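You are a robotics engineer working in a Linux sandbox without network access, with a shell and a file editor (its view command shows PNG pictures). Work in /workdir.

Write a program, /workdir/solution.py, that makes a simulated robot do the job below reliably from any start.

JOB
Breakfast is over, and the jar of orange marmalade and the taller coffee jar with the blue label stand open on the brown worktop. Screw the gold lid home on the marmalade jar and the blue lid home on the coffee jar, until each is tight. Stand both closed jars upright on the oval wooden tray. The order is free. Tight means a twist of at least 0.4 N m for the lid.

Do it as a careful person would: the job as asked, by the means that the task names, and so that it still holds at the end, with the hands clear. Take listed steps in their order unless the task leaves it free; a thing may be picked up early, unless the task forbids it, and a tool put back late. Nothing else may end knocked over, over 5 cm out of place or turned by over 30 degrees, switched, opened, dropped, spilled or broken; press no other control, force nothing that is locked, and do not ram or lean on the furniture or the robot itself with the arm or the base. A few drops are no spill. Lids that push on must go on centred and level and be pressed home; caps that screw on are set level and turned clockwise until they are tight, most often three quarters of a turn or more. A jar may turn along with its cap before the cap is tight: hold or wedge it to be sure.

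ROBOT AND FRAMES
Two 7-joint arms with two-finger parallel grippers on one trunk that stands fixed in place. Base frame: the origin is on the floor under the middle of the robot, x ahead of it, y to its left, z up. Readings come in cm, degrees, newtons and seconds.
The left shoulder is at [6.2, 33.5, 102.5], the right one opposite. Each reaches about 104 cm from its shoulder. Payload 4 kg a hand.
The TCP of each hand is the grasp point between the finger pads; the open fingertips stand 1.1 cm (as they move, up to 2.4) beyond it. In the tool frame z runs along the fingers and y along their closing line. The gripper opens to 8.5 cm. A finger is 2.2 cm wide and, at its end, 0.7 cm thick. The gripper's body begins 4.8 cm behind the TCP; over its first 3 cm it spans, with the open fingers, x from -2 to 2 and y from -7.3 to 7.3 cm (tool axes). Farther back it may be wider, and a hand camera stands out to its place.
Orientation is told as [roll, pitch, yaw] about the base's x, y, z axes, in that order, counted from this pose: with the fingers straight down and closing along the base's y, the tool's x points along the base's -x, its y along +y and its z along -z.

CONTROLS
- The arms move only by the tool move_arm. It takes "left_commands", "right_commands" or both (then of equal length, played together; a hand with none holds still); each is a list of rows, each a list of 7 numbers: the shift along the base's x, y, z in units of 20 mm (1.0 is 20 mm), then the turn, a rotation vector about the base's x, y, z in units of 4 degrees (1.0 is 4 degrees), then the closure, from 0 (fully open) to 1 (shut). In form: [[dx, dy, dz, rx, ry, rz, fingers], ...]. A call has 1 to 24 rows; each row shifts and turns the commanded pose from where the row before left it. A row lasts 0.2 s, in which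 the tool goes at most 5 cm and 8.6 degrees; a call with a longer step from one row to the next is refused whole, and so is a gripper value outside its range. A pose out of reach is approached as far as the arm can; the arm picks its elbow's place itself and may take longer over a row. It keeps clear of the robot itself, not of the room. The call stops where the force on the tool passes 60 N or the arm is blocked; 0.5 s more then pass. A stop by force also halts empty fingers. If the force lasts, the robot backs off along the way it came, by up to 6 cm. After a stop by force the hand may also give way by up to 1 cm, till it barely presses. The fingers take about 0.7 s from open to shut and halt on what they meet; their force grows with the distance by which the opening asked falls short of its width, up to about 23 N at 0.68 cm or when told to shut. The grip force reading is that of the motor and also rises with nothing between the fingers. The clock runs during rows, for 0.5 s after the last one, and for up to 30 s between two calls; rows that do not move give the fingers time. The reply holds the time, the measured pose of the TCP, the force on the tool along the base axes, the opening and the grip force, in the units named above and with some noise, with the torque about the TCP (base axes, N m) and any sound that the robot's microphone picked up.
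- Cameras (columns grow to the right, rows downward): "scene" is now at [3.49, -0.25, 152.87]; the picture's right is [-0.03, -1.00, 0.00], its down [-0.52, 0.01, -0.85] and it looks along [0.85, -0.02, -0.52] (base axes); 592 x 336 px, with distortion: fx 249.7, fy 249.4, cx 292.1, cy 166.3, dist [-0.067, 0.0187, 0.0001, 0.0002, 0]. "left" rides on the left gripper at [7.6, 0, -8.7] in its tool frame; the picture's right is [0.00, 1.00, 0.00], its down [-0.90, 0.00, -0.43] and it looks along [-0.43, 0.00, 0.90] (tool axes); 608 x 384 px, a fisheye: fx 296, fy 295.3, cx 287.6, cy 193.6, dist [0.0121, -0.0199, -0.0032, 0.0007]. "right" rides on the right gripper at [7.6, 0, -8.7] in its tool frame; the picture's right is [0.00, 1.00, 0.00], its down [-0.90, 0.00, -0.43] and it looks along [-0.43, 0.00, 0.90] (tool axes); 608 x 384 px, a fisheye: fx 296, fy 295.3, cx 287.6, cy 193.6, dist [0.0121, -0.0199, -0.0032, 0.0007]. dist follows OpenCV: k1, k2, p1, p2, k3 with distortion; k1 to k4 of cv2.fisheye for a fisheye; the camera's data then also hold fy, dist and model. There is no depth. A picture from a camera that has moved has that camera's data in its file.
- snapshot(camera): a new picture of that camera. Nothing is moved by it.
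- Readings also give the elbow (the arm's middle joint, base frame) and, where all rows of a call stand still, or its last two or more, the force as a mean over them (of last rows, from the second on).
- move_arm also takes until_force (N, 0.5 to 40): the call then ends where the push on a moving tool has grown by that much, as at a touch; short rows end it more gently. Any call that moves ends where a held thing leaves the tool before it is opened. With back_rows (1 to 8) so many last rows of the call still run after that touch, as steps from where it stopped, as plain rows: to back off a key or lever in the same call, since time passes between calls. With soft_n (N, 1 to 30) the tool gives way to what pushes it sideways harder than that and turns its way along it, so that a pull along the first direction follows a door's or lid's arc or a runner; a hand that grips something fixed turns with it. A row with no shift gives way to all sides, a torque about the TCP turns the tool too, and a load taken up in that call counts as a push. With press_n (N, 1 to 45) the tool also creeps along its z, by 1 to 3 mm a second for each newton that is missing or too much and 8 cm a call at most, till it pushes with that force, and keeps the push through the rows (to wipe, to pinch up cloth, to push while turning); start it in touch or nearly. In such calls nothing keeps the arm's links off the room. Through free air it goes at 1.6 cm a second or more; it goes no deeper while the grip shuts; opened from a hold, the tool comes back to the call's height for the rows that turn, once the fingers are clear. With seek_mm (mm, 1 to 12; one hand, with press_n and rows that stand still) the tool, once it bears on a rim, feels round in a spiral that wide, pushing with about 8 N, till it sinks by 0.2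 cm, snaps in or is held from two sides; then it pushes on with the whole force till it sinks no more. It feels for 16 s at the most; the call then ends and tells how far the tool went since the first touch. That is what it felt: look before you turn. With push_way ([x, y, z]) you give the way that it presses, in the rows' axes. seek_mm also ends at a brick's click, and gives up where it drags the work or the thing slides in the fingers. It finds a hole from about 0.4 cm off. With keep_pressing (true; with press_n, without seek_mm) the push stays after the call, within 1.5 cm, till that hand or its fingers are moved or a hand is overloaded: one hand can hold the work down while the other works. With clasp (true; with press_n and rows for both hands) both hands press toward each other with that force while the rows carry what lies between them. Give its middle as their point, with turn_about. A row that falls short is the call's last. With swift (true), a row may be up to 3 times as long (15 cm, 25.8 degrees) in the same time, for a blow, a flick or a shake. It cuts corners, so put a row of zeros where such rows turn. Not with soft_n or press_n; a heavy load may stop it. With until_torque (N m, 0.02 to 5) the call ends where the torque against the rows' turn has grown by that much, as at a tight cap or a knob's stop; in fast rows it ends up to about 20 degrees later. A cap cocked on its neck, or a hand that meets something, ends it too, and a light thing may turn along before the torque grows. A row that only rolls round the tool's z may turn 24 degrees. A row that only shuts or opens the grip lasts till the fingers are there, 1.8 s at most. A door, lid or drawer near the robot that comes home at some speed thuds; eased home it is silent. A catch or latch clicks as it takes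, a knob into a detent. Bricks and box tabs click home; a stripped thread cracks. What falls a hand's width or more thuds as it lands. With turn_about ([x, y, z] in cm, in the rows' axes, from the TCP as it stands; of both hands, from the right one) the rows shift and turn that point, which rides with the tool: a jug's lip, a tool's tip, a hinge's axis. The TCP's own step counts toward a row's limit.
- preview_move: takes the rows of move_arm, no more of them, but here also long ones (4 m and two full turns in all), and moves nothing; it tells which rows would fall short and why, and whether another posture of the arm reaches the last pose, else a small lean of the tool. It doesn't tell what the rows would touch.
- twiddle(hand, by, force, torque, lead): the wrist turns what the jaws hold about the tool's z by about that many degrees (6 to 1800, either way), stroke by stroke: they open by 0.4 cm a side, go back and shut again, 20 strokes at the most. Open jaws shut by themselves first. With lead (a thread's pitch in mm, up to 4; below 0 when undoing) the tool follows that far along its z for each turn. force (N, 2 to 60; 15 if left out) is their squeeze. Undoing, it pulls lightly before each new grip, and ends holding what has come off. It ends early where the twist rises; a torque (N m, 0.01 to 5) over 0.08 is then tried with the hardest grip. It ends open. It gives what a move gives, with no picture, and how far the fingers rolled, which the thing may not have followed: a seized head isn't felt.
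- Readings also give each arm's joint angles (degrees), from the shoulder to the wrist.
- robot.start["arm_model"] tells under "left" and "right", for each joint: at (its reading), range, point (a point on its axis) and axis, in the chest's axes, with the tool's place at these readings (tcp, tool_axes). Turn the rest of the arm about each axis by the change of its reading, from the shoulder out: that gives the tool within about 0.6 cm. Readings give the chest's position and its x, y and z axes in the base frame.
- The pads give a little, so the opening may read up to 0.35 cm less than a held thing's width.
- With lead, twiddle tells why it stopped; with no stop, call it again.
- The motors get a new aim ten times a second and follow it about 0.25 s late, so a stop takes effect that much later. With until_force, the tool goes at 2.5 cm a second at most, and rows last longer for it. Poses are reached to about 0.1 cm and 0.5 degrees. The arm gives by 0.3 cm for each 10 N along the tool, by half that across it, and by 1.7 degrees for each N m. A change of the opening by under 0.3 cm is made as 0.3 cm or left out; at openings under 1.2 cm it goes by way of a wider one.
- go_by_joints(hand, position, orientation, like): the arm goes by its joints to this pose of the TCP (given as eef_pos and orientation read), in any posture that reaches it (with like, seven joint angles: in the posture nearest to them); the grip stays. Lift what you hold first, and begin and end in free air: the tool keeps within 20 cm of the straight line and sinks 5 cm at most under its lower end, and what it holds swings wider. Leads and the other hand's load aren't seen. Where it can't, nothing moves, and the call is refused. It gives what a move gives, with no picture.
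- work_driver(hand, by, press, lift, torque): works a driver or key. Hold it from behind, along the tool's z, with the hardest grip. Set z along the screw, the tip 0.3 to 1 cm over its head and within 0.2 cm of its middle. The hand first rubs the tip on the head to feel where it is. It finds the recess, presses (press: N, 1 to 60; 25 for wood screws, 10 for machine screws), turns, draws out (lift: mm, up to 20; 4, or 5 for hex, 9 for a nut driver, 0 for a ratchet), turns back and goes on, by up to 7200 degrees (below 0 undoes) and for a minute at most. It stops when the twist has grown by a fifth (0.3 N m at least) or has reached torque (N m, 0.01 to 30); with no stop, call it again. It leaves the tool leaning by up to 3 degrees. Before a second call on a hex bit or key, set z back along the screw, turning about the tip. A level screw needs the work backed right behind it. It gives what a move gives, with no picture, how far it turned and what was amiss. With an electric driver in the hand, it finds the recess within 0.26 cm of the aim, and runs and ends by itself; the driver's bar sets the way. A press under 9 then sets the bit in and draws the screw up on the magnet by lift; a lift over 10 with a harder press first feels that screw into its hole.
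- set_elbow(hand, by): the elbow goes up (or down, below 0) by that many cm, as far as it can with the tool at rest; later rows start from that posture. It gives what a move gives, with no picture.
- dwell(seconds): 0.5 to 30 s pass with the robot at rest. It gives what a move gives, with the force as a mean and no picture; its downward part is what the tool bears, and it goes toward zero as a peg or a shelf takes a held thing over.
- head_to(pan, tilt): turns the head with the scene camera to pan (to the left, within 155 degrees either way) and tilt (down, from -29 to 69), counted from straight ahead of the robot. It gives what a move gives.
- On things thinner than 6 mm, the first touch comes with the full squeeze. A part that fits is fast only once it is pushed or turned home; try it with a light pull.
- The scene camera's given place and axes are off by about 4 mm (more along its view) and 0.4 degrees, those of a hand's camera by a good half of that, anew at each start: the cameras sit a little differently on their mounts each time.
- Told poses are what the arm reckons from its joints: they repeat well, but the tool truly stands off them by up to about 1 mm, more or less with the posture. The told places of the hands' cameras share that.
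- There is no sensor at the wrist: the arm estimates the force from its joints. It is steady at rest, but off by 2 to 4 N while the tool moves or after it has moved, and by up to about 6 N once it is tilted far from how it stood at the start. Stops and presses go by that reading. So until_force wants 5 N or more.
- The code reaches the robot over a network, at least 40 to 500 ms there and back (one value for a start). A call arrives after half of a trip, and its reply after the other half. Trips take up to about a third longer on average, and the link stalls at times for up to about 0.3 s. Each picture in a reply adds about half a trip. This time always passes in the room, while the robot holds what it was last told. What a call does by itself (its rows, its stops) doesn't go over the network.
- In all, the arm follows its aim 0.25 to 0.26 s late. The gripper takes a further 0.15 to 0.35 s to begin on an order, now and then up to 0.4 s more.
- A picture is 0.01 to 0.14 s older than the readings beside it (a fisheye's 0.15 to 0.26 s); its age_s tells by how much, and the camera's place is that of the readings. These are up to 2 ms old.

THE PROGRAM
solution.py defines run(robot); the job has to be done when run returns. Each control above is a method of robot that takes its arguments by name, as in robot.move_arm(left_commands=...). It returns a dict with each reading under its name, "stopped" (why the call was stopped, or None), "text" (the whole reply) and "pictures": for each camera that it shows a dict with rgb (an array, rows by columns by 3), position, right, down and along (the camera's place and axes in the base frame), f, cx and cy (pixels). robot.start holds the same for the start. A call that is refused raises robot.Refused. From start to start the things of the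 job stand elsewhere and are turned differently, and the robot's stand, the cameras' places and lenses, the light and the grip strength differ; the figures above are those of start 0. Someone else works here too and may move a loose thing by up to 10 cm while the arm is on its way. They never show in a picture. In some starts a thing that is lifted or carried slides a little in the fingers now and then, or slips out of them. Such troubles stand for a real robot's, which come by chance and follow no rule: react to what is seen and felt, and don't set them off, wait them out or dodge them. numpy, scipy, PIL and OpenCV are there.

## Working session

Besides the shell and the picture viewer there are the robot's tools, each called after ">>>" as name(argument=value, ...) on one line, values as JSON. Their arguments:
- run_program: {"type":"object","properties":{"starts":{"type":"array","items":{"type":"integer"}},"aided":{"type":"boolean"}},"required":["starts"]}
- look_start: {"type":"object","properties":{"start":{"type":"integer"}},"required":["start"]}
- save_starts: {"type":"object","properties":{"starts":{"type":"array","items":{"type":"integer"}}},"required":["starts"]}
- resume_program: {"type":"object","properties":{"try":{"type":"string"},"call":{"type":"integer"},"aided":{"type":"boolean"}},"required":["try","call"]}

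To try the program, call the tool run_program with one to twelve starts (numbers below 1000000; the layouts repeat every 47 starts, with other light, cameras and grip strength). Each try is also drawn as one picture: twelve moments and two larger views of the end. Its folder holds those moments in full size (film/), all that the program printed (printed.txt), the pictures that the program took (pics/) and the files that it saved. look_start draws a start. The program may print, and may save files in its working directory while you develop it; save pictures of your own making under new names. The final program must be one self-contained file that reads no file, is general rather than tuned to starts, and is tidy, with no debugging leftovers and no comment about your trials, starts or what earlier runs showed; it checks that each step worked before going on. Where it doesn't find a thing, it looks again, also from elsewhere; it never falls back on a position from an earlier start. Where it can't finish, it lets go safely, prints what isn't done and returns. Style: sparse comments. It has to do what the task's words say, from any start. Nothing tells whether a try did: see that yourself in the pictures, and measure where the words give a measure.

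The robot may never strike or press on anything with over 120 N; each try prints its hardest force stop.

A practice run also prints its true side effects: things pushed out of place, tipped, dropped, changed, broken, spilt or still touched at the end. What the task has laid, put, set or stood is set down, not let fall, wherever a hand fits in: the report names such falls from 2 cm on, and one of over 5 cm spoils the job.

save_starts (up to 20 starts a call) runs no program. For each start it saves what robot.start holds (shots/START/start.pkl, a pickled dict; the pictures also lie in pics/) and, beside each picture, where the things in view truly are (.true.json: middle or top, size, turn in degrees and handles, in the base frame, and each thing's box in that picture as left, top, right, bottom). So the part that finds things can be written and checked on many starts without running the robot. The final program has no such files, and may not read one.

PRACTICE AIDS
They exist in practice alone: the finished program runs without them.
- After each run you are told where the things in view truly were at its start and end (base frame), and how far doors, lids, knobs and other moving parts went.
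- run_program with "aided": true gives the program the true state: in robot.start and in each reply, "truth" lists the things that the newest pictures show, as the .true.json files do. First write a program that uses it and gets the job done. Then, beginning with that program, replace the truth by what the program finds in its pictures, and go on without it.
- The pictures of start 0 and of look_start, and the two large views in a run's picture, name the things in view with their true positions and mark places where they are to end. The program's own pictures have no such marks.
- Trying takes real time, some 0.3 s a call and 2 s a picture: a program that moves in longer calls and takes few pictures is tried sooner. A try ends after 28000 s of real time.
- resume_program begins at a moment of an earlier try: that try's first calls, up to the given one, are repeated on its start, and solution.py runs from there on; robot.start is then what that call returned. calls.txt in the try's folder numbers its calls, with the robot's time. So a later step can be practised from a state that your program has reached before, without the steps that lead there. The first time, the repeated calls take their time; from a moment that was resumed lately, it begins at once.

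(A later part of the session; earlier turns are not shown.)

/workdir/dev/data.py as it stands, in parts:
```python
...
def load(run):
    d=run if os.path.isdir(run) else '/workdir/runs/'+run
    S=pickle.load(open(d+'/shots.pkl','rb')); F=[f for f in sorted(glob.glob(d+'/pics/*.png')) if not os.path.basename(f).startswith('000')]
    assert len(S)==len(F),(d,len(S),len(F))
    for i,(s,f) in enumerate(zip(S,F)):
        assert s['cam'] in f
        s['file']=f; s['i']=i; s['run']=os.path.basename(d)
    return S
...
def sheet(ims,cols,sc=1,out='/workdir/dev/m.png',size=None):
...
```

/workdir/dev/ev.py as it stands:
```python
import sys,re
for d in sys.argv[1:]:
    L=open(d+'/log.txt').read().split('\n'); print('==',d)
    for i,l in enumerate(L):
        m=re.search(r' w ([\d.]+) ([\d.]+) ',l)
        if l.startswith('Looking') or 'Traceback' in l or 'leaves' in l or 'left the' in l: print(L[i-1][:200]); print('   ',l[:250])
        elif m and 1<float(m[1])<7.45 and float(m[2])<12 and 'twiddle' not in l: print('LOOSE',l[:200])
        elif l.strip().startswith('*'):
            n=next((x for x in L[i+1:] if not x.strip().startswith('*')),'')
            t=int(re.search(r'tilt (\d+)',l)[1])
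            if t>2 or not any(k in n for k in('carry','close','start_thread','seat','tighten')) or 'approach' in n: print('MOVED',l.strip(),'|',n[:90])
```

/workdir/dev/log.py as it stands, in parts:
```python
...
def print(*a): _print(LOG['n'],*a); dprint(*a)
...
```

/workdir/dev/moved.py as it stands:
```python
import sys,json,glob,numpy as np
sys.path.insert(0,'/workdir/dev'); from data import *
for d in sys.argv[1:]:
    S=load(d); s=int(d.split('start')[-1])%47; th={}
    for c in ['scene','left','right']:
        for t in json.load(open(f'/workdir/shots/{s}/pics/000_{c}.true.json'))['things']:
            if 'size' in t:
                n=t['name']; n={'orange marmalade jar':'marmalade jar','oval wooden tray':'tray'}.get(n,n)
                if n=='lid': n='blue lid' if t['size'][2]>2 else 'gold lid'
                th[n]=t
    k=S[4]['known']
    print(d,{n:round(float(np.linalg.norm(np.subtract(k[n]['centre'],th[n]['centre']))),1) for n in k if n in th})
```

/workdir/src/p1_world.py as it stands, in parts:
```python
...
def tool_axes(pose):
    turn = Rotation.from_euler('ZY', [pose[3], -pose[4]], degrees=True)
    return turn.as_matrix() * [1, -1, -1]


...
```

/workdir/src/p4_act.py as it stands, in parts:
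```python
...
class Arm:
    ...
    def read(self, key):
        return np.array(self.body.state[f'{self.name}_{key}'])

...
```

```bash
cd /workdir && sed -n 1,60p runs/025_start18/log.txt | cut -c1-210 | head -48; python dev/ev.py runs/025_start{0,4,7,9,11,12,15,16,17,19,20} | cut -c1-170; python dev/moved.py runs/025*  | grep -E "[1-9]\.|\.[1-9]"
```

```text
  1    9.3 L go_by_j fold | 65.98 23.05 112.04 -20.1 68.1 F 0.4 1.9 -1.6 Tz -0.08 0.07 w 8.53 0.0 q -23 14 -27 117 40 -20 -27
  2   17.4 R go_by_j fold | 57.01 -22.02 123.95 16.2 35.8 F 1.4 1.4 0.7 Tz -0.08 0.09 w 8.53 0.0 q 12 4 3 78 -5 63 7
  3   18.6 R head_to  | 57.00 -22.00 123.96 16.2 35.8 F 1.4 1.3 0.8 Tz -0.06 0.08 w 8.53 0.1 q 12 4 3 78 -5 63 7
  4   18.6 snap scene survey
  5   18.6 snap left survey
  6   18.6 snap right survey
  7   20.7 L move_ar arrive<move<survey | 59.99 7.93 111.97 -26.9 65.3 F -1.7 1.8 -4.1 Tz -0.07 0.27 w 8.53 0.0 q 12 10 -13 118 6 -13 -3
  8   20.7 snap left survey
  9   22.5 L move_ar arrive<move<survey | 65.92 23.02 111.96 -19.9 67.8 F -1.1 1.1 -3.2 Tz -0.07 0.12 w 8.53 0.0 q -21 14 -25 117 41 -20 -28
 10   24.1 R move_ar arrive<move<survey | 67.05 -22.06 120.96 30.8 36.3 F 0.5 0.4 0.9 Tz -0.13 0.07 w 8.53 0.1 q 3 20 2 64 -19 65 32
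 11   24.1 snap right survey
 12   25.5 R move_ar arrive<move<survey | 56.92 -21.96 124.12 16.2 36.2 F 1.1 1.1 0.1 Tz -0.11 0.22 w 8.53 0.1 q 13 4 3 78 -5 63 7
 13   28.4 R move_ar arrive<move<approach | 63.46 -18.78 107.50 -2.8 35.9 F 0.6 0.4 -0.3 Tz -0.13 0.0 w 8.53 0.0 q 26 17 7 92 18 39 -33
 14   28.4 snap right watch<approach<carry
 15   28.4 snap scene watch<approach<carry
 16   30.1 R move_ar arrive<move<approach | 63.47 -18.94 92.48 -2.7 35.8 F 0.3 1.1 -0.5 Tz -0.09 0.18 w 8.53 0.1 q 32 28 16 107 25 14 -46
 17   30.1 snap right aim<approach<carry
 18   31.4 R move_ar arrive<move<approach | 65.89 -18.97 89.28 -2.7 35.8 F 0.9 1.3 -0.4 Tz -0.09 0.01 w 8.53 0.1 q 30 34 16 105 25 10 -46
 19   32.9 R move_ar arrive<move<approach | 66.93 -18.94 87.68 -2.3 36.2 F -0.2 -0.2 0.4 Tz 0.02 0.06 w 8.53 0.1 q 30 36 16 104 25 7 -46
 20   34.8 R move_ar grip<seize<carry | 66.93 -18.95 87.70 -2.3 36.2 F -0.1 -0.3 0.5 Tz 0.02 0.06 w 6.55 25.9 q 30 36 16 104 25 7 -46
        * blue lid [67.0, -18.9, 86.1] -> [64.6, -12.9, 88.1] tilt 1 yaw -53.0
 21   38.1 R move_ar arrive<carry | 64.50 -13.03 89.65 34.5 37.2 F -2.1 20.2 6.7 Tz -1.22 -0.87 w 6.55 25.8 q -10 38 -33 104 36 9 -10 the right upper arm leant on something, up to 111 N hardest press of base, t
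        * blue lid [64.6, -12.9, 88.1] -> [63.7, -10.3, 88.9] tilt 2 yaw -48.0
 22   38.7 R move_ar lower<carry | 63.67 -10.63 90.44 39.5 38.2 F -3.2 23.2 2.5 Tz -1.31 0.48 w 6.55 25.3 q -14 40 -39 104 36 10 -5 the right upper arm leant on something, up to 207 N hardest press of base, tru
        * blue lid [63.7, -10.3, 88.9] -> [62.9, -10.1, 87.8] tilt 36 yaw -32.0
 23   40.2 R move_ar grip<carry | 63.82 -9.66 91.45 42.6 38.6 F -0.6 3.3 3.2 Tz -0.42 -0.16 w 7.95 0.0 q -10 38 -38 103 36 11 -3 the right upper arm leant on something, up to 329 N hardest press of base, trunk 
        * blue lid [62.9, -10.1, 87.8] -> [63.6, -10.1, 86.8] tilt 13 yaw -19.0
 24   41.6 R move_ar carry | 63.55 -8.15 90.64 44.1 38.9 F 0.4 0.5 1.3 Tz -0.13 -0.12 w 8.53 0.1 q -8 39 -36 103 36 9 -3 the right upper arm leant on something, up to 68 N hardest press of base, trunk or arm so
Looking again: the right hand did not arrive (stopped in row 14 (right hand): the arm was blocked (upper arm on something outside); the commanded pose is now the measured one).
 25   42.6 R move_ar arrive<move<withdraw | 62.88 -8.26 91.44 44.4 38.7 F 0.4 1.6 1.2 Tz -0.2 0.08 w 8.53 0.0 q -12 39 -40 103 35 12 -2 the right upper arm leant on something, up to 46 N hardest press of base, 
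Looking again: the right hand did not arrive (stopped in row 3 (right hand): the arm was blocked (upper arm on something outside); the commanded pose is now the measured one).
 26   44.3 R move_ar arrive<move<withdraw | 62.51 -7.15 90.48 45.2 38.7 F 0.4 0.1 1.6 Tz -0.03 0.05 w 8.53 0.1 q -9 40 -39 103 35 10 -2 the right upper arm leant on something, up to 54 N hardest press of base, 
Looking again: the right hand did not arrive (stopped in row 2 (right hand): the arm was blocked (upper arm on something outside); the commanded pose is now the measured one).
 27   45.3 R move_ar arrive<move<withdraw | 61.76 -7.53 91.31 45.1 38.3 F 5.1 -2.4 -0.4 Tz 0.15 0.07 w 8.53 0.0 q -11 38 -40 104 34 12 -2 the right upper arm leant on something, up to 167 N hardest press of bas
Looking again: the right hand did not arrive (stopped in row 3 (right hand): the arm was blocked (upper arm on something outside); the commanded pose is now the measured one).
 28   47.0 R move_ar arrive<move<withdraw | 61.37 -6.16 90.58 46.2 38.5 F 0.1 0.6 1.1 Tz -0.01 -0.01 w 8.53 0.0 q -9 39 -40 104 34 10 -2 the right upper arm leant on something, up to 47 N hardest press of base,
Looking again: the right hand did not arrive (stopped in row 2 (right hand): the arm was blocked (upper arm on something outside); the commanded pose is now the measured one).
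 29   47.9 R move_ar arrive<move<withdraw | 60.79 -6.59 91.51 46.3 38.5 F 1.0 0.8 0.9 Tz -0.19 -0.34 w 8.53 0.1 q -10 38 -41 105 34 11 -2 the right upper arm leant on something, up to 50 N hardest press of base
Looking again: the right hand did not arrive (stopped in row 2 (right hand): the arm was blocked (upper arm on something outside); the commanded pose is now the measured one).
 30   48.8 R move_ar arrive<move<withdraw | 60.38 -6.19 91.58 46.9 38.3 F 0.6 0.6 1.3 Tz -0.17 -0.06 w 8.53 0.0 q -10 38 -42 105 34 12 -1 the right upper arm leant on something, up to 53 N hardest press of base
Looking again: the right hand did not arrive (stopped in row 2 (right hand): the arm was blocked (upper arm on something outside); the commanded pose is now the measured one).
 31   50.5 R move_ar arrive<move<withdraw | 59.83 -4.80 90.83 47.9 38.2 F 0.3 0.9 1.0 Tz -0.1 0.02 w 8.53 0.1 q -8 38 -40 105 34 10 -2 the right upper arm leant on something, up to 58 N hardest press of base, t
Looking again: the right hand did not arrive (stopped in row 2 (right hand): the arm was blocked (upper arm on something outside); the commanded pose is now the measured one).
 32   51.4 R move_ar arrive<move<withdraw | 58.98 -5.25 91.84 48.0 38.2 F 0.0 1.2 0.8 Tz -0.25 -0.21 w 8.53 0.2 q -10 37 -42 106 33 11 -2 the right upper arm leant on something, up to 59 N hardest press of base
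Looking again: the right hand did not arrive (stopped in row 2 (right hand): the arm was blocked (upper arm on something outside); the commanded pose is now the measured one).
 33   53.1 R move_ar arrive<move<withdraw | 58.52 -3.90 91.18 48.8 38.1 F 0.9 0.7 1.2 Tz -0.11 -0.23 w 8.53 0.1 q -7 37 -40 106 34 10 -2 the right upper arm leant on something, up to 50 N hardest press of base,
Looking again: the right hand did not arrive (stopped in row 2 (right hand): the arm was blocked (upper arm on something outside); the commanded pose is now the measured one).
 34   54.1 R move_ar arrive<move<withdraw | 57.77 -4.39 92.39 49.0 38.1 F 0.3 1.0 1.2 Tz -0.25 -0.16 w 8.53 0.2 q -9 36 -43 107 33 12 -2 the right upper arm leant on something, up to 46 N hardest press of base,
== runs/025_start0
 74  144.4 snap right centre<pinpoint<close
    Looking again: there is no room to pick the gold lid.
241  469.9 snap right centre<pinpoint<close
    Looking again: there is no room to pick the blue lid.
== runs/025_start4
== runs/025_start7
== runs/025_start9
174  349.3 snap right centre<pinpoint<close
    Looking again: there is no room to pick the blue lid.
== runs/025_start11
MOVED * gold lid [64.0, -26.8, 96.1] -> [64.0, -26.8, 95.7] tilt 3 yaw 43.0 |  50  102.0 R move_ar lower<seat<close | 64.06 -26.82 97.22 156.7 -0.5 F -0.8 -0.7 5.6 Tz -
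MOVED * gold lid [64.0, -26.8, 95.7] -> [64.0, -26.7, 95.5] tilt 6 yaw 43.0 |  51  103.2 R move_ar arrive<move<seat | 64.05 -26.80 97.06 156.8 -0.1 F 0.4 -0.5 1.1 Tz -0
MOVED * gold lid [64.0, -26.7, 95.5] -> [64.1, -26.7, 96.1] tilt 6 yaw 43.0 |  52  104.6 R move_ar arrive<move<seat | 64.17 -26.81 97.64 156.8 0.1 F 0.3 0.8 -0.4 Tz -0.
MOVED * gold lid [64.1, -26.7, 95.9] -> [64.1, -26.7, 96.3] tilt 5 yaw 43.0 |  54  108.0 R move_ar arrive<move<seat | 64.13 -26.76 97.83 156.7 0.2 F 0.3 0.6 0.5 Tz -0.0
MOVED * gold lid [63.9, -26.5, 95.8] -> [63.9, -26.6, 96.1] tilt 3 yaw 43.0 |  60  117.1 R move_ar arrive<move<seat | 64.00 -26.70 97.69 156.7 -0.3 F -0.5 -0.1 -1.4 Tz 
== runs/025_start12
== runs/025_start15
== runs/025_start16
== runs/025_start17
== runs/025_start19
== runs/025_start20
```

```bash
cd /workdir && cat > dev/ik_emul.py <<'E'
import pickle,re,glob,numpy as np
exec(open('/workdir/src/p1_world.py').read())
st=pickle.load(open('/workdir/shots/0/start.pkl','rb')); M=st['arm_model']
def fk(hand,q):
    m=M[hand]; R=np.eye(3); t=np.zeros(3); ax=[];pt=[]
    for j,a in zip(m['joints'],q):
        p=R@j['point']+t; w=R@j['axis']; ax.append(w); pt.append(p)
        D=Rotation.from_rotvec(w*np.radians(a-j['at'])).as_matrix(); R=D@R; t=D@(t-p)+p
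    return R@m['tcp']+t+[0,0,102.49], R@np.array(m['tool_axes']).T, np.array(ax), np.array(pt)+[0,0,102.49]
if __name__=='__main__':
    print(M['right'])
    p,R,ax,pt=fk('right',[30,36,16,104,25,7,-46]); print(p,R,pt)
E
python dev/ik_emul.py
```

```text
{'at': [27.52, -0.26, -1.3, 81.74, 0.07, 98.36, 151.23], 'range': [[-175.0, 175.0], [-126.0, 126.0], [-175.0, 175.0], [2.0, 145.0], [-175.0, 175.0], [-117.0, 117.0], [-175.0, 175.0]], 'point': [[6.0, -33.0, -12.84], [6.25, -33.48, 0.0], [6.46, -34.09, 21.04], [6.07, -33.57, 42.08], [23.82, -23.08, 45.16], [32.99, -18.01, 46.73], [33.03, -17.99, 29.99]], 'axis': [[0.0, 0.0, 1.0], [-0.4621, 0.8868, 0.0], [0.004, 0.0021, -1.0], [-0.4821, 0.8761, -0.0001], [-0.8665, -0.4768, -0.1482], [-0.4819, 0.8762, -0.0013], [-0.003, -0.0002, 1.0]], 'slides': [False, False, False, False, False, False, False], 'tcp': [33.08, -17.99, 15.78], 'tool_axes': [[-1.0, -0.0007, -0.003], [-0.0007, 1.0, 0.0002], [0.003, 0.0002, -1.0]]}Traceback (most recent call last):
  File "/workdir/dev/ik_emul.py", line 12, in <module>
    p,R,ax,pt=fk('right',[30,36,16,104,25,7,-46]); print(p,R,pt)
              ~~^^^^^^^^^^^^^^^^^^^^^^^^^^^^^^^^^
  File "/workdir/dev/ik_emul.py", line 6, in fk
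    for j,a in zip(m['joints'],q):
                   ~^^^^^^^^^^
KeyError: 'joints'
```

```bash
cd /workdir && cat > dev/ik_emul.py <<'E'
import pickle,re,glob,numpy as np
exec(open('/workdir/src/p1_world.py').read())
st=pickle.load(open('/workdir/shots/0/start.pkl','rb')); M=st['arm_model']
def fk(hand,q):
    m=M[hand]; R=np.eye(3); t=np.zeros(3); ax=[];pt=[]
    for p,w,at,a in zip(m['point'],m['axis'],m['at'],q):
        p=R@p+t; w=R@w; ax.append(w); pt.append(p)
        D=Rotation.from_rotvec(w*np.radians(a-at)).as_matrix(); R=D@R; t=D@(t-p)+p
    return R@m['tcp']+t+[0,0,102.49], R@np.array(m['tool_axes']).T, np.array(ax), np.array(pt)+[0,0,102.49]
def follow(hand,q,a,b,W=np.ones(7)):
    q=np.array(q,float); out=[]
    n=int(max(np.linalg.norm((b-a)[:3])/1.5,np.linalg.norm((b-a)[3:])/4,1))+2
    for pose in list(np.linspace(a,b,n))+[b]:
        p,R,ax,pt=fk(hand,q)
        J=np.hstack([np.cross(ax,p-pt)/100,ax]).T
        e=np.r_[(pose[:3]-p)/100,Rotation.from_matrix(tool_axes(pose)@R.T).as_rotvec()]
        q+=np.degrees(W*np.linalg.lstsq(J*W,e,rcond=None)[0]); out.append(pt[3])
    return q,np.array(out)
def parse(d):
    import os
    f=d+'/log.txt' if os.path.exists(d+'/log.txt') else d+'/printed.txt'; out=[]
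    for l in open(f):
        m=re.match(r' *(\d+) +[\d.]+ ([LR]) (\S+) (\S*) \| (.*?) F .* q ((?:-?\d+ ?){7})',l)
        if m: out.append((int(m[1]),m[2],m[3],m[4],np.array(m[5].split(),float),np.array(m[6].split(),float)))
    return out
if __name__=='__main__':
    np.set_printoptions(precision=0,suppress=True,linewidth=200)
    worst=[]
    for d in sorted(glob.glob('/workdir/runs/02[45]*')):
        L=[x for x in parse(d) if x[1]=='R']
        for a,b in zip(L,L[1:]):
            e=fk('right',b[5])[3][3]; worst.append((np.hypot(e[1]+41,max(142.5-e[2],0)),d[-12:],b[0],b[3],e,b[4],b[5]))
            if d[-2:] in('t0','18') and b[2]=='move_ar' and b[0]<80 and np.abs(a[4]-b[4]).max()>12:
                q,_=follow('right',a[5],a[4],b[4]); print(b[0],b[3][:25],b[4],'real',b[5],'emul',q)
    worst.sort(key=lambda w:w[0]); seen=set()
    for w in worst:
        k=(w[1][-2:]=='18' or w[1],w[3])
        if k not in seen and len(seen)<22: seen.add(k); print('%.1f'%w[0],*w[1:])
E
python dev/ik_emul.py
```

```text
10 arrive<move<survey [ 67. -22. 121.  31.  36.] real [  2.  20.   0.  63. -19.  66.  32.] emul [  2.  20.   0.  63. -18.  65.  32.]
12 arrive<move<survey [ 57. -22. 124.  16.  36.] real [12.  4.  2. 78. -4. 63.  7.] emul [12.  4.  2. 78. -4. 63.  7.]
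13 arrive<move<approach [ 68. -25. 107. -22.  -0.] real [  9.  51.   7.  21.  -6. 108. -28.] emul [  9.  51.   8.  21.  -6. 108. -28.]
16 arrive<move<approach [ 72. -24.  93. -22.  -0.] real [ 10.  57.   7.  35.  -6.  88. -27.] emul [ 10.  57.   7.  35.  -6.  88. -27.]
21 arrive<carry [ 72. -20.  89.  47.  -0.] real [10. 59. -6. 40.  5. 81. 34.] emul [ 9. 59. -6. 40.  5. 82. 34.]
28 arrive<move<withdraw [ 68. -20. 108.  57.   0.] real [ 10.  52.  -8.  20.   6. 108.  44.] emul [ 10.  52.  -8.  20.   6. 108.  44.]
29 arrive<move<rest [ 57. -22. 124.  16.  36.] real [ 3.  4. -8. 78. -4. 62.  6.] emul [ 2.  4. -8. 78. -3. 62.  6.]
33 arrive<move<approach [ 68. -20. 108.  57.   0.] real [ 10.  52.  -8.  20.   6. 108.  44.] emul [ 10.  52.  -8.  20.   6. 108.  44.]
36 arrive<move<approach [ 71. -19.  93.  57.  -0.] real [10. 58. -8. 33.  7. 89. 43.] emul [10. 58. -8. 34.  7. 89. 43.]
41 arrive<carry [ 72. -27.  89.   6.  -0.] real [ 5. 56.  0. 45. -0. 79.  1.] emul [ 5. 56.  1. 45. -1. 79.  1.]
47 arrive<move<withdraw [ 69. -28. 108.   6.   0.] real [  5.  52.   1.  19.  -0. 109.   1.] emul [  5.  52.   0.  19.  -0. 109.   1.]
48 arrive<move<rest [ 57. -22. 124.  16.  36.] real [ 5.  4. -5. 78. -4. 62.  7.] emul [ 6.  4. -5. 78. -4. 62.  6.]
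67 arrive<move<pinpoint [ 67. -27. 107.  72.  -0.] real [  4.  47.  -6.  30.   4. 103.  65.] emul [  4.  47.  -6.  30.   4. 103.  65.]
69 arrive<move<pinpoint [ 64. -14. 108. -47.   0.] real [ 21.  47.  12.  30.  -9. 104. -62.] emul [ 21.  46.  13.  31.  -9. 103. -62.]
73 arrive<move<pinpoint [ 67. -19. 108.  79.   0.] real [ 12.  52.  -3.  20.   3. 109.  66.] emul [ 12.  52.  -3.  20.   3. 108.  66.]
75 arrive<move<rest [ 57. -22. 124.  16.  36.] real [ 9.  4. -1. 78. -4. 62.  7.] emul [ 9.  4. -1. 77. -4. 63.  7.]
10 arrive<move<survey [ 67. -22. 121.  31.  36.] real [  3.  20.   2.  64. -19.  65.  32.] emul [  3.  20.   2.  64. -19.  66.  33.]
12 arrive<move<survey [ 57. -22. 124.  16.  36.] real [13.  4.  3. 78. -5. 63.  7.] emul [13.  4.  4. 78. -5. 63.  7.]
13 arrive<move<approach [ 63. -19. 108.  -3.  36.] real [ 26.  17.   7.  92.  18.  39. -33.] emul [ 26.  17.   7.  92.  18.  39. -33.]
16 arrive<move<approach [ 63. -19.  92.  -3.  36.] real [ 32.  28.  16. 107.  25.  14. -46.] emul [ 32.  28.  16. 107.  25.  13. -46.]
21 arrive<carry [ 64. -13.  90.  34.  37.] real [-10.  38. -33. 104.  36.   9. -10.] emul [-10.  38. -34. 104.  40.   9. -14.]
4.2 /025_start18 46 arrive<move<withdraw [ 23. -37. 141.] [ 49.   1. 101.  56.  38.] [-11.  25. -57. 107.  24.  23.   0.]
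6.0 /024_start13 28 arrive<move<pinpoint [ 25. -36. 140.] [ 56. -34. 107.  67.   0.] [-6. 27. -8. 66.  3. 87. 66.]
6.5 /024_start13 10 arrive<move<survey [ 20. -35. 142.] [ 67. -22. 121.  31.  36.] [ -4.  20. -10.  63. -14.  65.  29.]
6.5 /025_start15 10 arrive<move<survey [ 20. -35. 142.] [ 67. -22. 121.  31.  36.] [ -4.  20.  -9.  63. -14.  65.  30.]
7.0 s/025_start9 10 arrive<move<survey [ 20. -34. 142.] [ 67. -22. 121.  31.  36.] [ -2.  20.  -6.  63. -15.  65.  30.]
7.1 /024_start13 46 arrive<move<close [ 31. -38. 136.] [ 59. -27.  98. 157.   0.] [ -9.  37. -29.  71.  17.  76. 138.]
7.1 /024_start13 48 arrive<move<seat [ 31. -38. 136.] [ 59. -27.  98. 157.  -0.] [ -9.  37. -29.  72.  18.  76. 138.]
7.1 /024_start13 49 lower<seat<close [ 31. -38. 136.] [ 59. -27.  97. 157.  -0.] [ -9.  37. -29.  73.  18.  74. 138.]
7.2 /025_start18 23 grip<carry [ 31. -38. 136.] [ 64. -10.  91.  43.  39.] [-10.  38. -38. 103.  36.  11.  -3.]
7.2 /024_start14 10 arrive<move<survey [ 20. -34. 142.] [ 67. -22. 121.  31.  36.] [ -1.  20.  -5.  63. -16.  65.  30.]
7.3 /025_start18 21 arrive<carry [ 31. -38. 136.] [ 64. -13.  90.  34.  37.] [-10.  38. -33. 104.  36.   9. -10.]
7.4 s/025_start9 47 arrive<move<rest [  9. -34. 144.] [ 57. -22. 124.  16.  36.] [ -1.   4. -11.  77.  -3.  62.   6.]
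7.6 s/024_start6 47 arrive<move<pinpoint [ 25. -34. 140.] [ 56. -34. 108.  67.  -0.] [-1. 27. -0. 66.  0. 87. 68.]
7.6 /025_start18 22 lower<carry [ 32. -40. 135.] [ 64. -11.  90.  40.  38.] [-14.  40. -39. 104.  36.  10.  -5.]
7.6 s/024_start6 65 arrive<move<close [ 30. -36. 137.] [ 59. -27.  98. 157.   0.] [ -5.  35. -20.  71.  12.  75. 142.]
7.6 /024_start13 3  [  9. -33. 144.] [ 57. -22. 124.  16.  36.] [ 3.  4. -8. 77. -3. 63.  6.]
7.6 s/025_start0 29 arrive<move<rest [  9. -33. 144.] [ 57. -22. 124.  16.  36.] [ 3.  4. -8. 78. -4. 62.  6.]
7.6 /025_start15 3  [  9. -33. 144.] [ 57. -22. 124.  16.  36.] [ 3.  4. -8. 77. -3. 63.  6.]
7.7 /024_start14 3  [  9. -33. 144.] [ 57. -22. 124.  16.  36.] [ 4.  4. -7. 77. -3. 63.  6.]
7.7 s/025_start4 29 arrive<move<rest [  9. -33. 144.] [ 57. -22. 124.  16.  36.] [ 4.  4. -7. 78. -3. 62.  6.]
7.7 s/025_start9 3  [  9. -33. 144.] [ 57. -22. 124.  16.  36.] [ 4.  4. -7. 77. -3. 63.  6.]
7.7 /025_start16 3  [  9. -33. 144.] [ 57. -22. 124.  16.  36.] [ 5.  4. -6. 78. -3. 62.  6.]
```

```bash
cd /workdir && ls runs/025_start18/film; grep -n "leant" runs/02[45]*/log.txt runs/024*/printed.txt | cut -d: -f1 | uniq -c; python - <<'E'
import sys; sys.path.insert(0,'dev'); from data import *
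import glob
F=sorted(glob.glob('runs/025_start18/film/*.png'))
ims=[(cv2.imread(f)[...,::-1],f.split('/')[-1]) for f in F[-2:]]
S=load('025_start18'); ims+=[(pic(s)['rgb'],str(s['n'])) for s in S if s['cam']=='scene'][:2]
sheet(ims,2,1.3)
E
```

```text
00_0s.png
01_9s.png
02_17s.png
03_24s.png
04_28s.png
05_35s.png
06_40s.png
07_45s.png
08_50s.png
09_62s.png
10_68s.png
11_72s.png
     27 runs/025_start18/log.txt
```

View /workdir/dev/m.png

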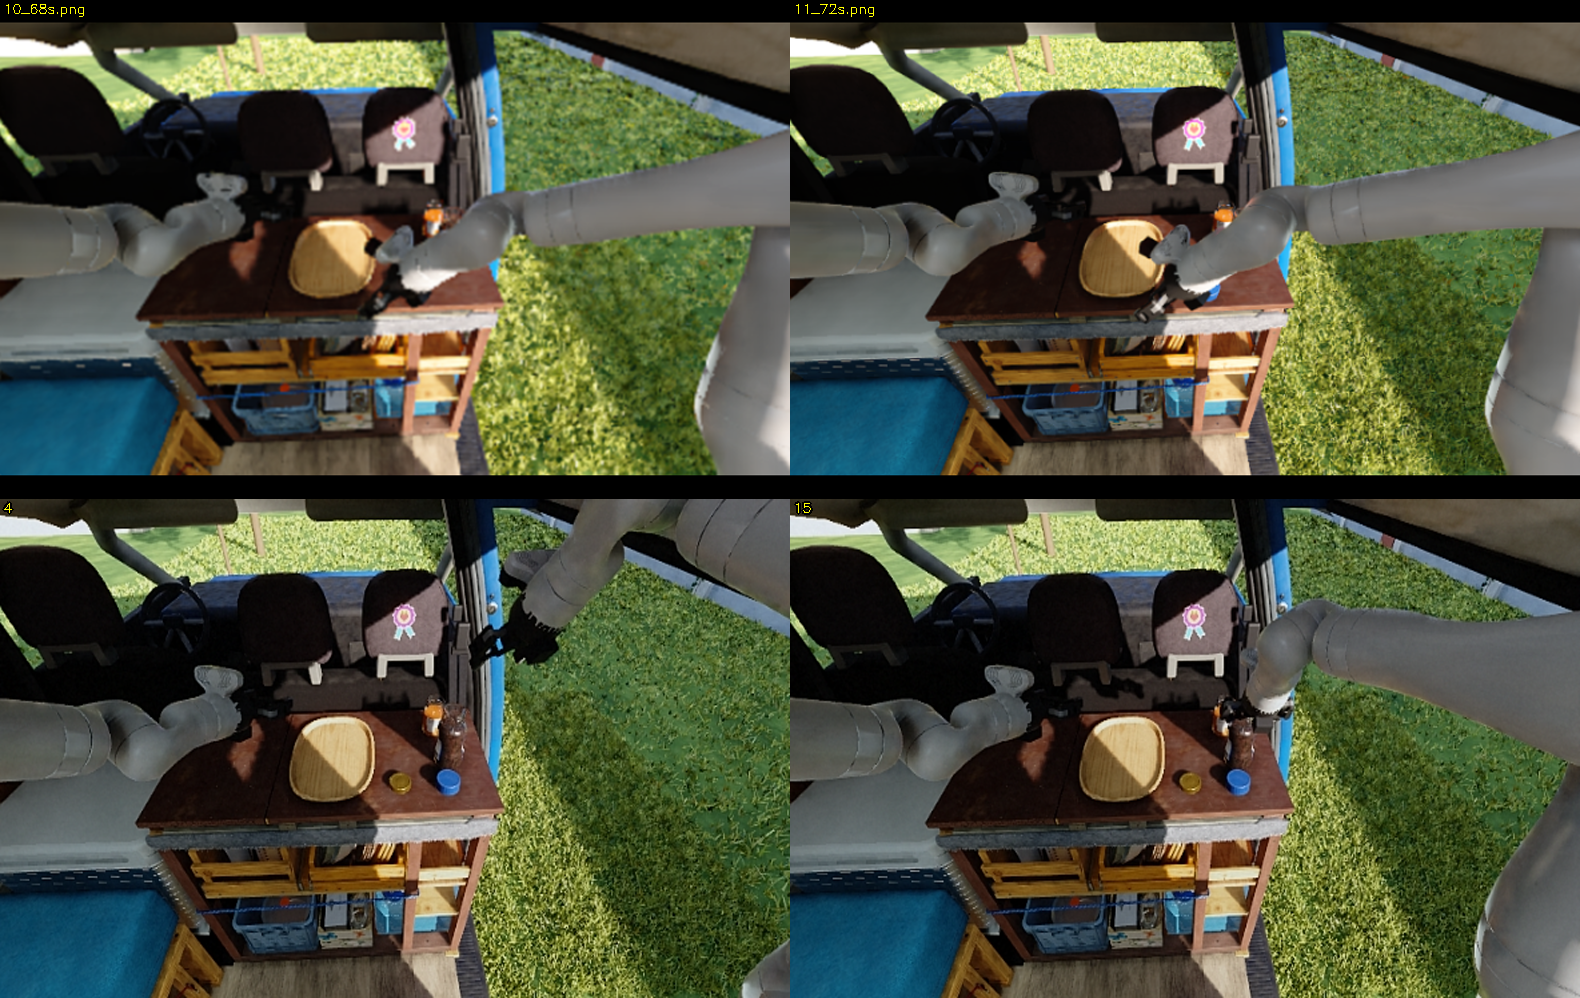

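```bash
cd /workdir && awk '$1>=47 && $1<=70 || /\*/' runs/025_start11/log.txt | sed -n '/ 47 /,/ 70 /p' | cut -c1-150; python - <<'E'
import sys; sys.path.insert(0,'dev'); from ik_emul import *
np.set_printoptions(precision=1,suppress=True)
for x in parse('runs/025_start18')[13::3]:
    if x[1]=='R': print(x[0],fk('right',x[5])[3][3],x[5])
E
```

```text
 47   97.9 R move_ar arrive<move<close | 64.12 -26.76 98.24 156.3 -0.1 F 0.7 -0.6 0.5 Tz -0.12 -0.22 w 6.12 35.5 q 4 41 -5 59 3 80 148
 48   97.9 snap right held<close
        * gold lid [64.1, -26.7, 96.7] -> [64.0, -26.8, 96.1] tilt 0 yaw 43.0
 49   99.8 R move_ar arrive<move<seat | 64.09 -26.86 97.63 156.8 0.1 F -0.1 -0.3 1.1 Tz -0.04 -0.19 w 6.12 35.8 q 3 41 -5 60 3 79 149
        * gold lid [64.0, -26.8, 96.1] -> [64.0, -26.8, 95.7] tilt 3 yaw 43.0
 50  102.0 R move_ar lower<seat<close | 64.06 -26.82 97.22 156.7 -0.5 F -0.8 -0.7 5.6 Tz -0.14 -0.4 w 6.12 35.8 q 4 41 -5 61 4 78 148
        * gold lid [64.0, -26.8, 95.7] -> [64.0, -26.7, 95.5] tilt 6 yaw 43.0
 51  103.2 R move_ar arrive<move<seat | 64.05 -26.80 97.06 156.8 -0.1 F 0.4 -0.5 1.1 Tz -0.03 -0.38 w 6.12 35.9 q 4 41 -5 60 4 78 148
        * gold lid [64.0, -26.7, 95.5] -> [64.1, -26.7, 96.1] tilt 6 yaw 43.0
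 52  104.6 R move_ar arrive<move<seat | 64.17 -26.81 97.64 156.8 0.1 F 0.3 0.8 -0.4 Tz -0.09 -0.38 w 6.12 36.1 q 3 41 -5 59 3 80 149
 53  106.7 R move_ar lower<seat<close | 64.12 -26.79 97.48 156.7 0.3 F 0.3 0.4 0.0 Tz -0.01 -0.4 w 6.12 35.5 q 3 41 -5 59 4 80 149 stopped in row 6 (r
        * gold lid [64.1, -26.7, 95.9] -> [64.1, -26.7, 96.3] tilt 5 yaw 43.0
 54  108.0 R move_ar arrive<move<seat | 64.13 -26.76 97.83 156.7 0.2 F 0.3 0.6 0.5 Tz -0.09 -0.41 w 6.12 35.4 q 3 41 -5 59 4 80 149
 55  109.2 R move_ar arrive<move<seat | 64.30 -26.92 97.66 156.7 0.2 F 0.0 1.0 1.0 Tz -0.09 -0.44 w 6.12 35.8 q 3 42 -5 59 4 80 149
        * gold lid [64.2, -26.8, 96.1] -> [64.2, -26.8, 96.0] tilt 2 yaw 43.0
 56  111.1 R move_ar lower<seat<close | 64.29 -26.88 97.58 156.7 0.2 F 0.7 1.8 0.8 Tz -0.02 -0.06 w 6.12 35.4 q 3 42 -6 59 4 80 149 stopped in row 6 (
        * gold lid [64.2, -26.8, 96.0] -> [64.2, -26.8, 96.3] tilt 2 yaw 43.0
 57  112.3 R move_ar arrive<move<seat | 64.32 -26.91 97.90 156.7 0.2 F -0.1 0.9 -0.8 Tz 0.0 -0.22 w 6.12 35.7 q 3 42 -6 58 4 81 149
        * gold lid [64.2, -26.8, 96.3] -> [64.0, -26.6, 96.1] tilt 2 yaw 43.0
 58  113.8 R move_ar arrive<move<seat | 64.01 -26.63 97.64 156.7 -0.2 F -0.4 -0.1 -0.9 Tz 0.0 -0.22 w 6.12 35.6 q 4 41 -6 60 4 79 148
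        * gold lid [64.0, -26.6, 96.1] -> [63.9, -26.5, 95.8] tilt 2 yaw 43.0
 59  115.8 R move_ar lower<seat<close | 64.00 -26.62 97.37 156.7 -0.1 F 0.2 0.2 1.3 Tz 0.04 -0.38 w 6.12 35.8 q 4 41 -6 60 4 79 148 stopped in row 6 (
        * gold lid [63.9, -26.5, 95.8] -> [63.9, -26.6, 96.1] tilt 3 yaw 43.0
 60  117.1 R move_ar arrive<move<seat | 64.00 -26.70 97.69 156.7 -0.3 F -0.5 -0.1 -1.4 Tz -0.01 -0.26 w 6.12 35.6 q 4 41 -6 60 4 79 148
        * gold lid [63.9, -26.6, 96.1] -> [64.1, -26.9, 96.1] tilt 2 yaw 42.0
 61  118.3 R move_ar arrive<move<seat | 64.12 -26.94 97.67 156.2 -0.1 F -0.3 -0.2 -0.9 Tz -0.01 -0.21 w 6.12 35.5 q 3 41 -6 60 4 79 148
        * gold lid [64.1, -26.9, 96.1] -> [64.0, -26.9, 95.2] tilt 2 yaw 42.0
 62  120.7 R move_ar lower<seat<close | 64.12 -26.93 96.74 156.2 -0.1 F 0.0 0.1 0.6 Tz -0.02 -0.08 w 6.12 35.5 q 3 41 -6 61 4 78 148
        * gold lid [64.0, -26.9, 95.2] -> [64.1, -26.9, 95.1] tilt 0 yaw 42.0
 63  122.2 R move_ar lower<seat<close | 64.12 -26.93 96.60 156.2 -0.1 F 0.0 0.9 1.2 Tz -0.02 -0.1 w 6.12 35.7 q 3 41 -6 61 4 78 148 stopped in row 2 (
        * gold lid [64.1, -26.9, 95.1] -> [64.1, -26.9, 94.8] tilt 0 yaw -177.0
 64  128.7 R move_ar close | 64.08 -26.88 96.37 -63.6 0.4 F 0.1 -0.6 6.3 Tz 0.02 -0.32 w 6.12 36.1 q 24 44 40 63 -26 81 -53
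        * marmalade jar [64.1, -26.9, 90.0] -> [63.9, -26.7, 90.0] tilt 0 yaw 58.0
        * gold lid [64.1, -26.9, 94.8] -> [64.0, -26.7, 94.8] tilt 0 yaw 128.0
 65  143.1 R twiddle tighten<close | 64.02 -26.94 96.37 -58.7 0.1 F 0.1 1.1 -0.1 Tz -0.06 -0.26 w 7.56 0.0 q 22 44 36 63 -24 80 -49 fingers rolled: 40
 66  144.6 R move_ar grip<tighten<close | 64.02 -26.95 96.37 -58.7 0.1 F 0.2 1.0 -0.1 Tz -0.05 -0.26 w 8.53 0.1 q 22 44 36 63 -24 80 -49
 67  146.5 R move_ar grip<tighten<close | 64.04 -26.94 96.39 -58.7 0.1 F 0.0 1.3 0.0 Tz -0.05 -0.41 w 6.08 35.5 q 22 43 36 63 -24 80 -49
        * marmalade jar [63.9, -26.7, 90.0] -> [63.9, -26.7, 90.0] tilt 0 yaw 57.0
        * gold lid [64.0, -26.7, 94.8] -> [63.9, -26.7, 94.8] tilt 0 yaw 127.0
 68  147.9 R move_ar tighten<close | 64.02 -26.91 96.39 -59.9 0.1 F -0.6 0.9 0.1 Tz 0.7 -1.06 w 6.08 35.8 q 22 44 36 63 -24 80 -50
        * marmalade jar [63.9, -26.7, 90.0] -> [63.9, -26.7, 90.0] tilt 0 yaw 56.0
        * gold lid [63.9, -26.7, 94.8] -> [63.9, -26.7, 94.8] tilt 0 yaw 125.0
 69  149.3 R move_ar tighten<close | 64.04 -26.87 96.37 -61.3 0.1 F -0.4 -0.7 0.2 Tz 1.36 -1.58 w 6.08 35.1 q 23 44 36 63 -24 80 -52
        * marmalade jar [63.9, -26.7, 90.0] -> [64.0, -26.7, 90.0] tilt 0 yaw 58.0
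        * gold lid [63.9, -26.7, 94.8] -> [64.0, -26.7, 94.8] tilt 0 yaw 128.0
 70  150.7 R move_ar grip<tighten<close | 64.04 -26.87 96.37 -63.6 0.2 F 0.2 0.1 0.5 Tz -0.06 -0.05 w 8.53 0.1 q 23 44 37 63 -25 80 -54
22 [ 31.8 -40.1 135. ] [-14.  40. -39. 104.  36.  10.  -5.]
25 [ 31.4 -39.1 135.5] [-12.  39. -40. 103.  35.  12.  -2.]
28 [ 31.7 -37.8 135.5] [ -9.  39. -40. 104.  34.  10.  -2.]
31 [ 31.2 -37.2 135.9] [ -8.  38. -40. 105.  34.  10.  -2.]
34 [ 30.  -37.5 136.8] [ -9.  36. -43. 107.  33.  12.  -2.]
37 [ 29.6 -36.2 137.2] [ -6.  35. -43. 107.  32.  12.  -2.]
40 [ 28.3 -36.1 138. ] [ -6.  33. -45. 107.  31.  14.  -2.]
43 [ 25.1 -36.1 139.9] [ -7.  28. -51. 108.  27.  19.  -2.]
46 [ 22.8 -37.1 140.9] [-11.  25. -57. 107.  24.  23.   0.]
```

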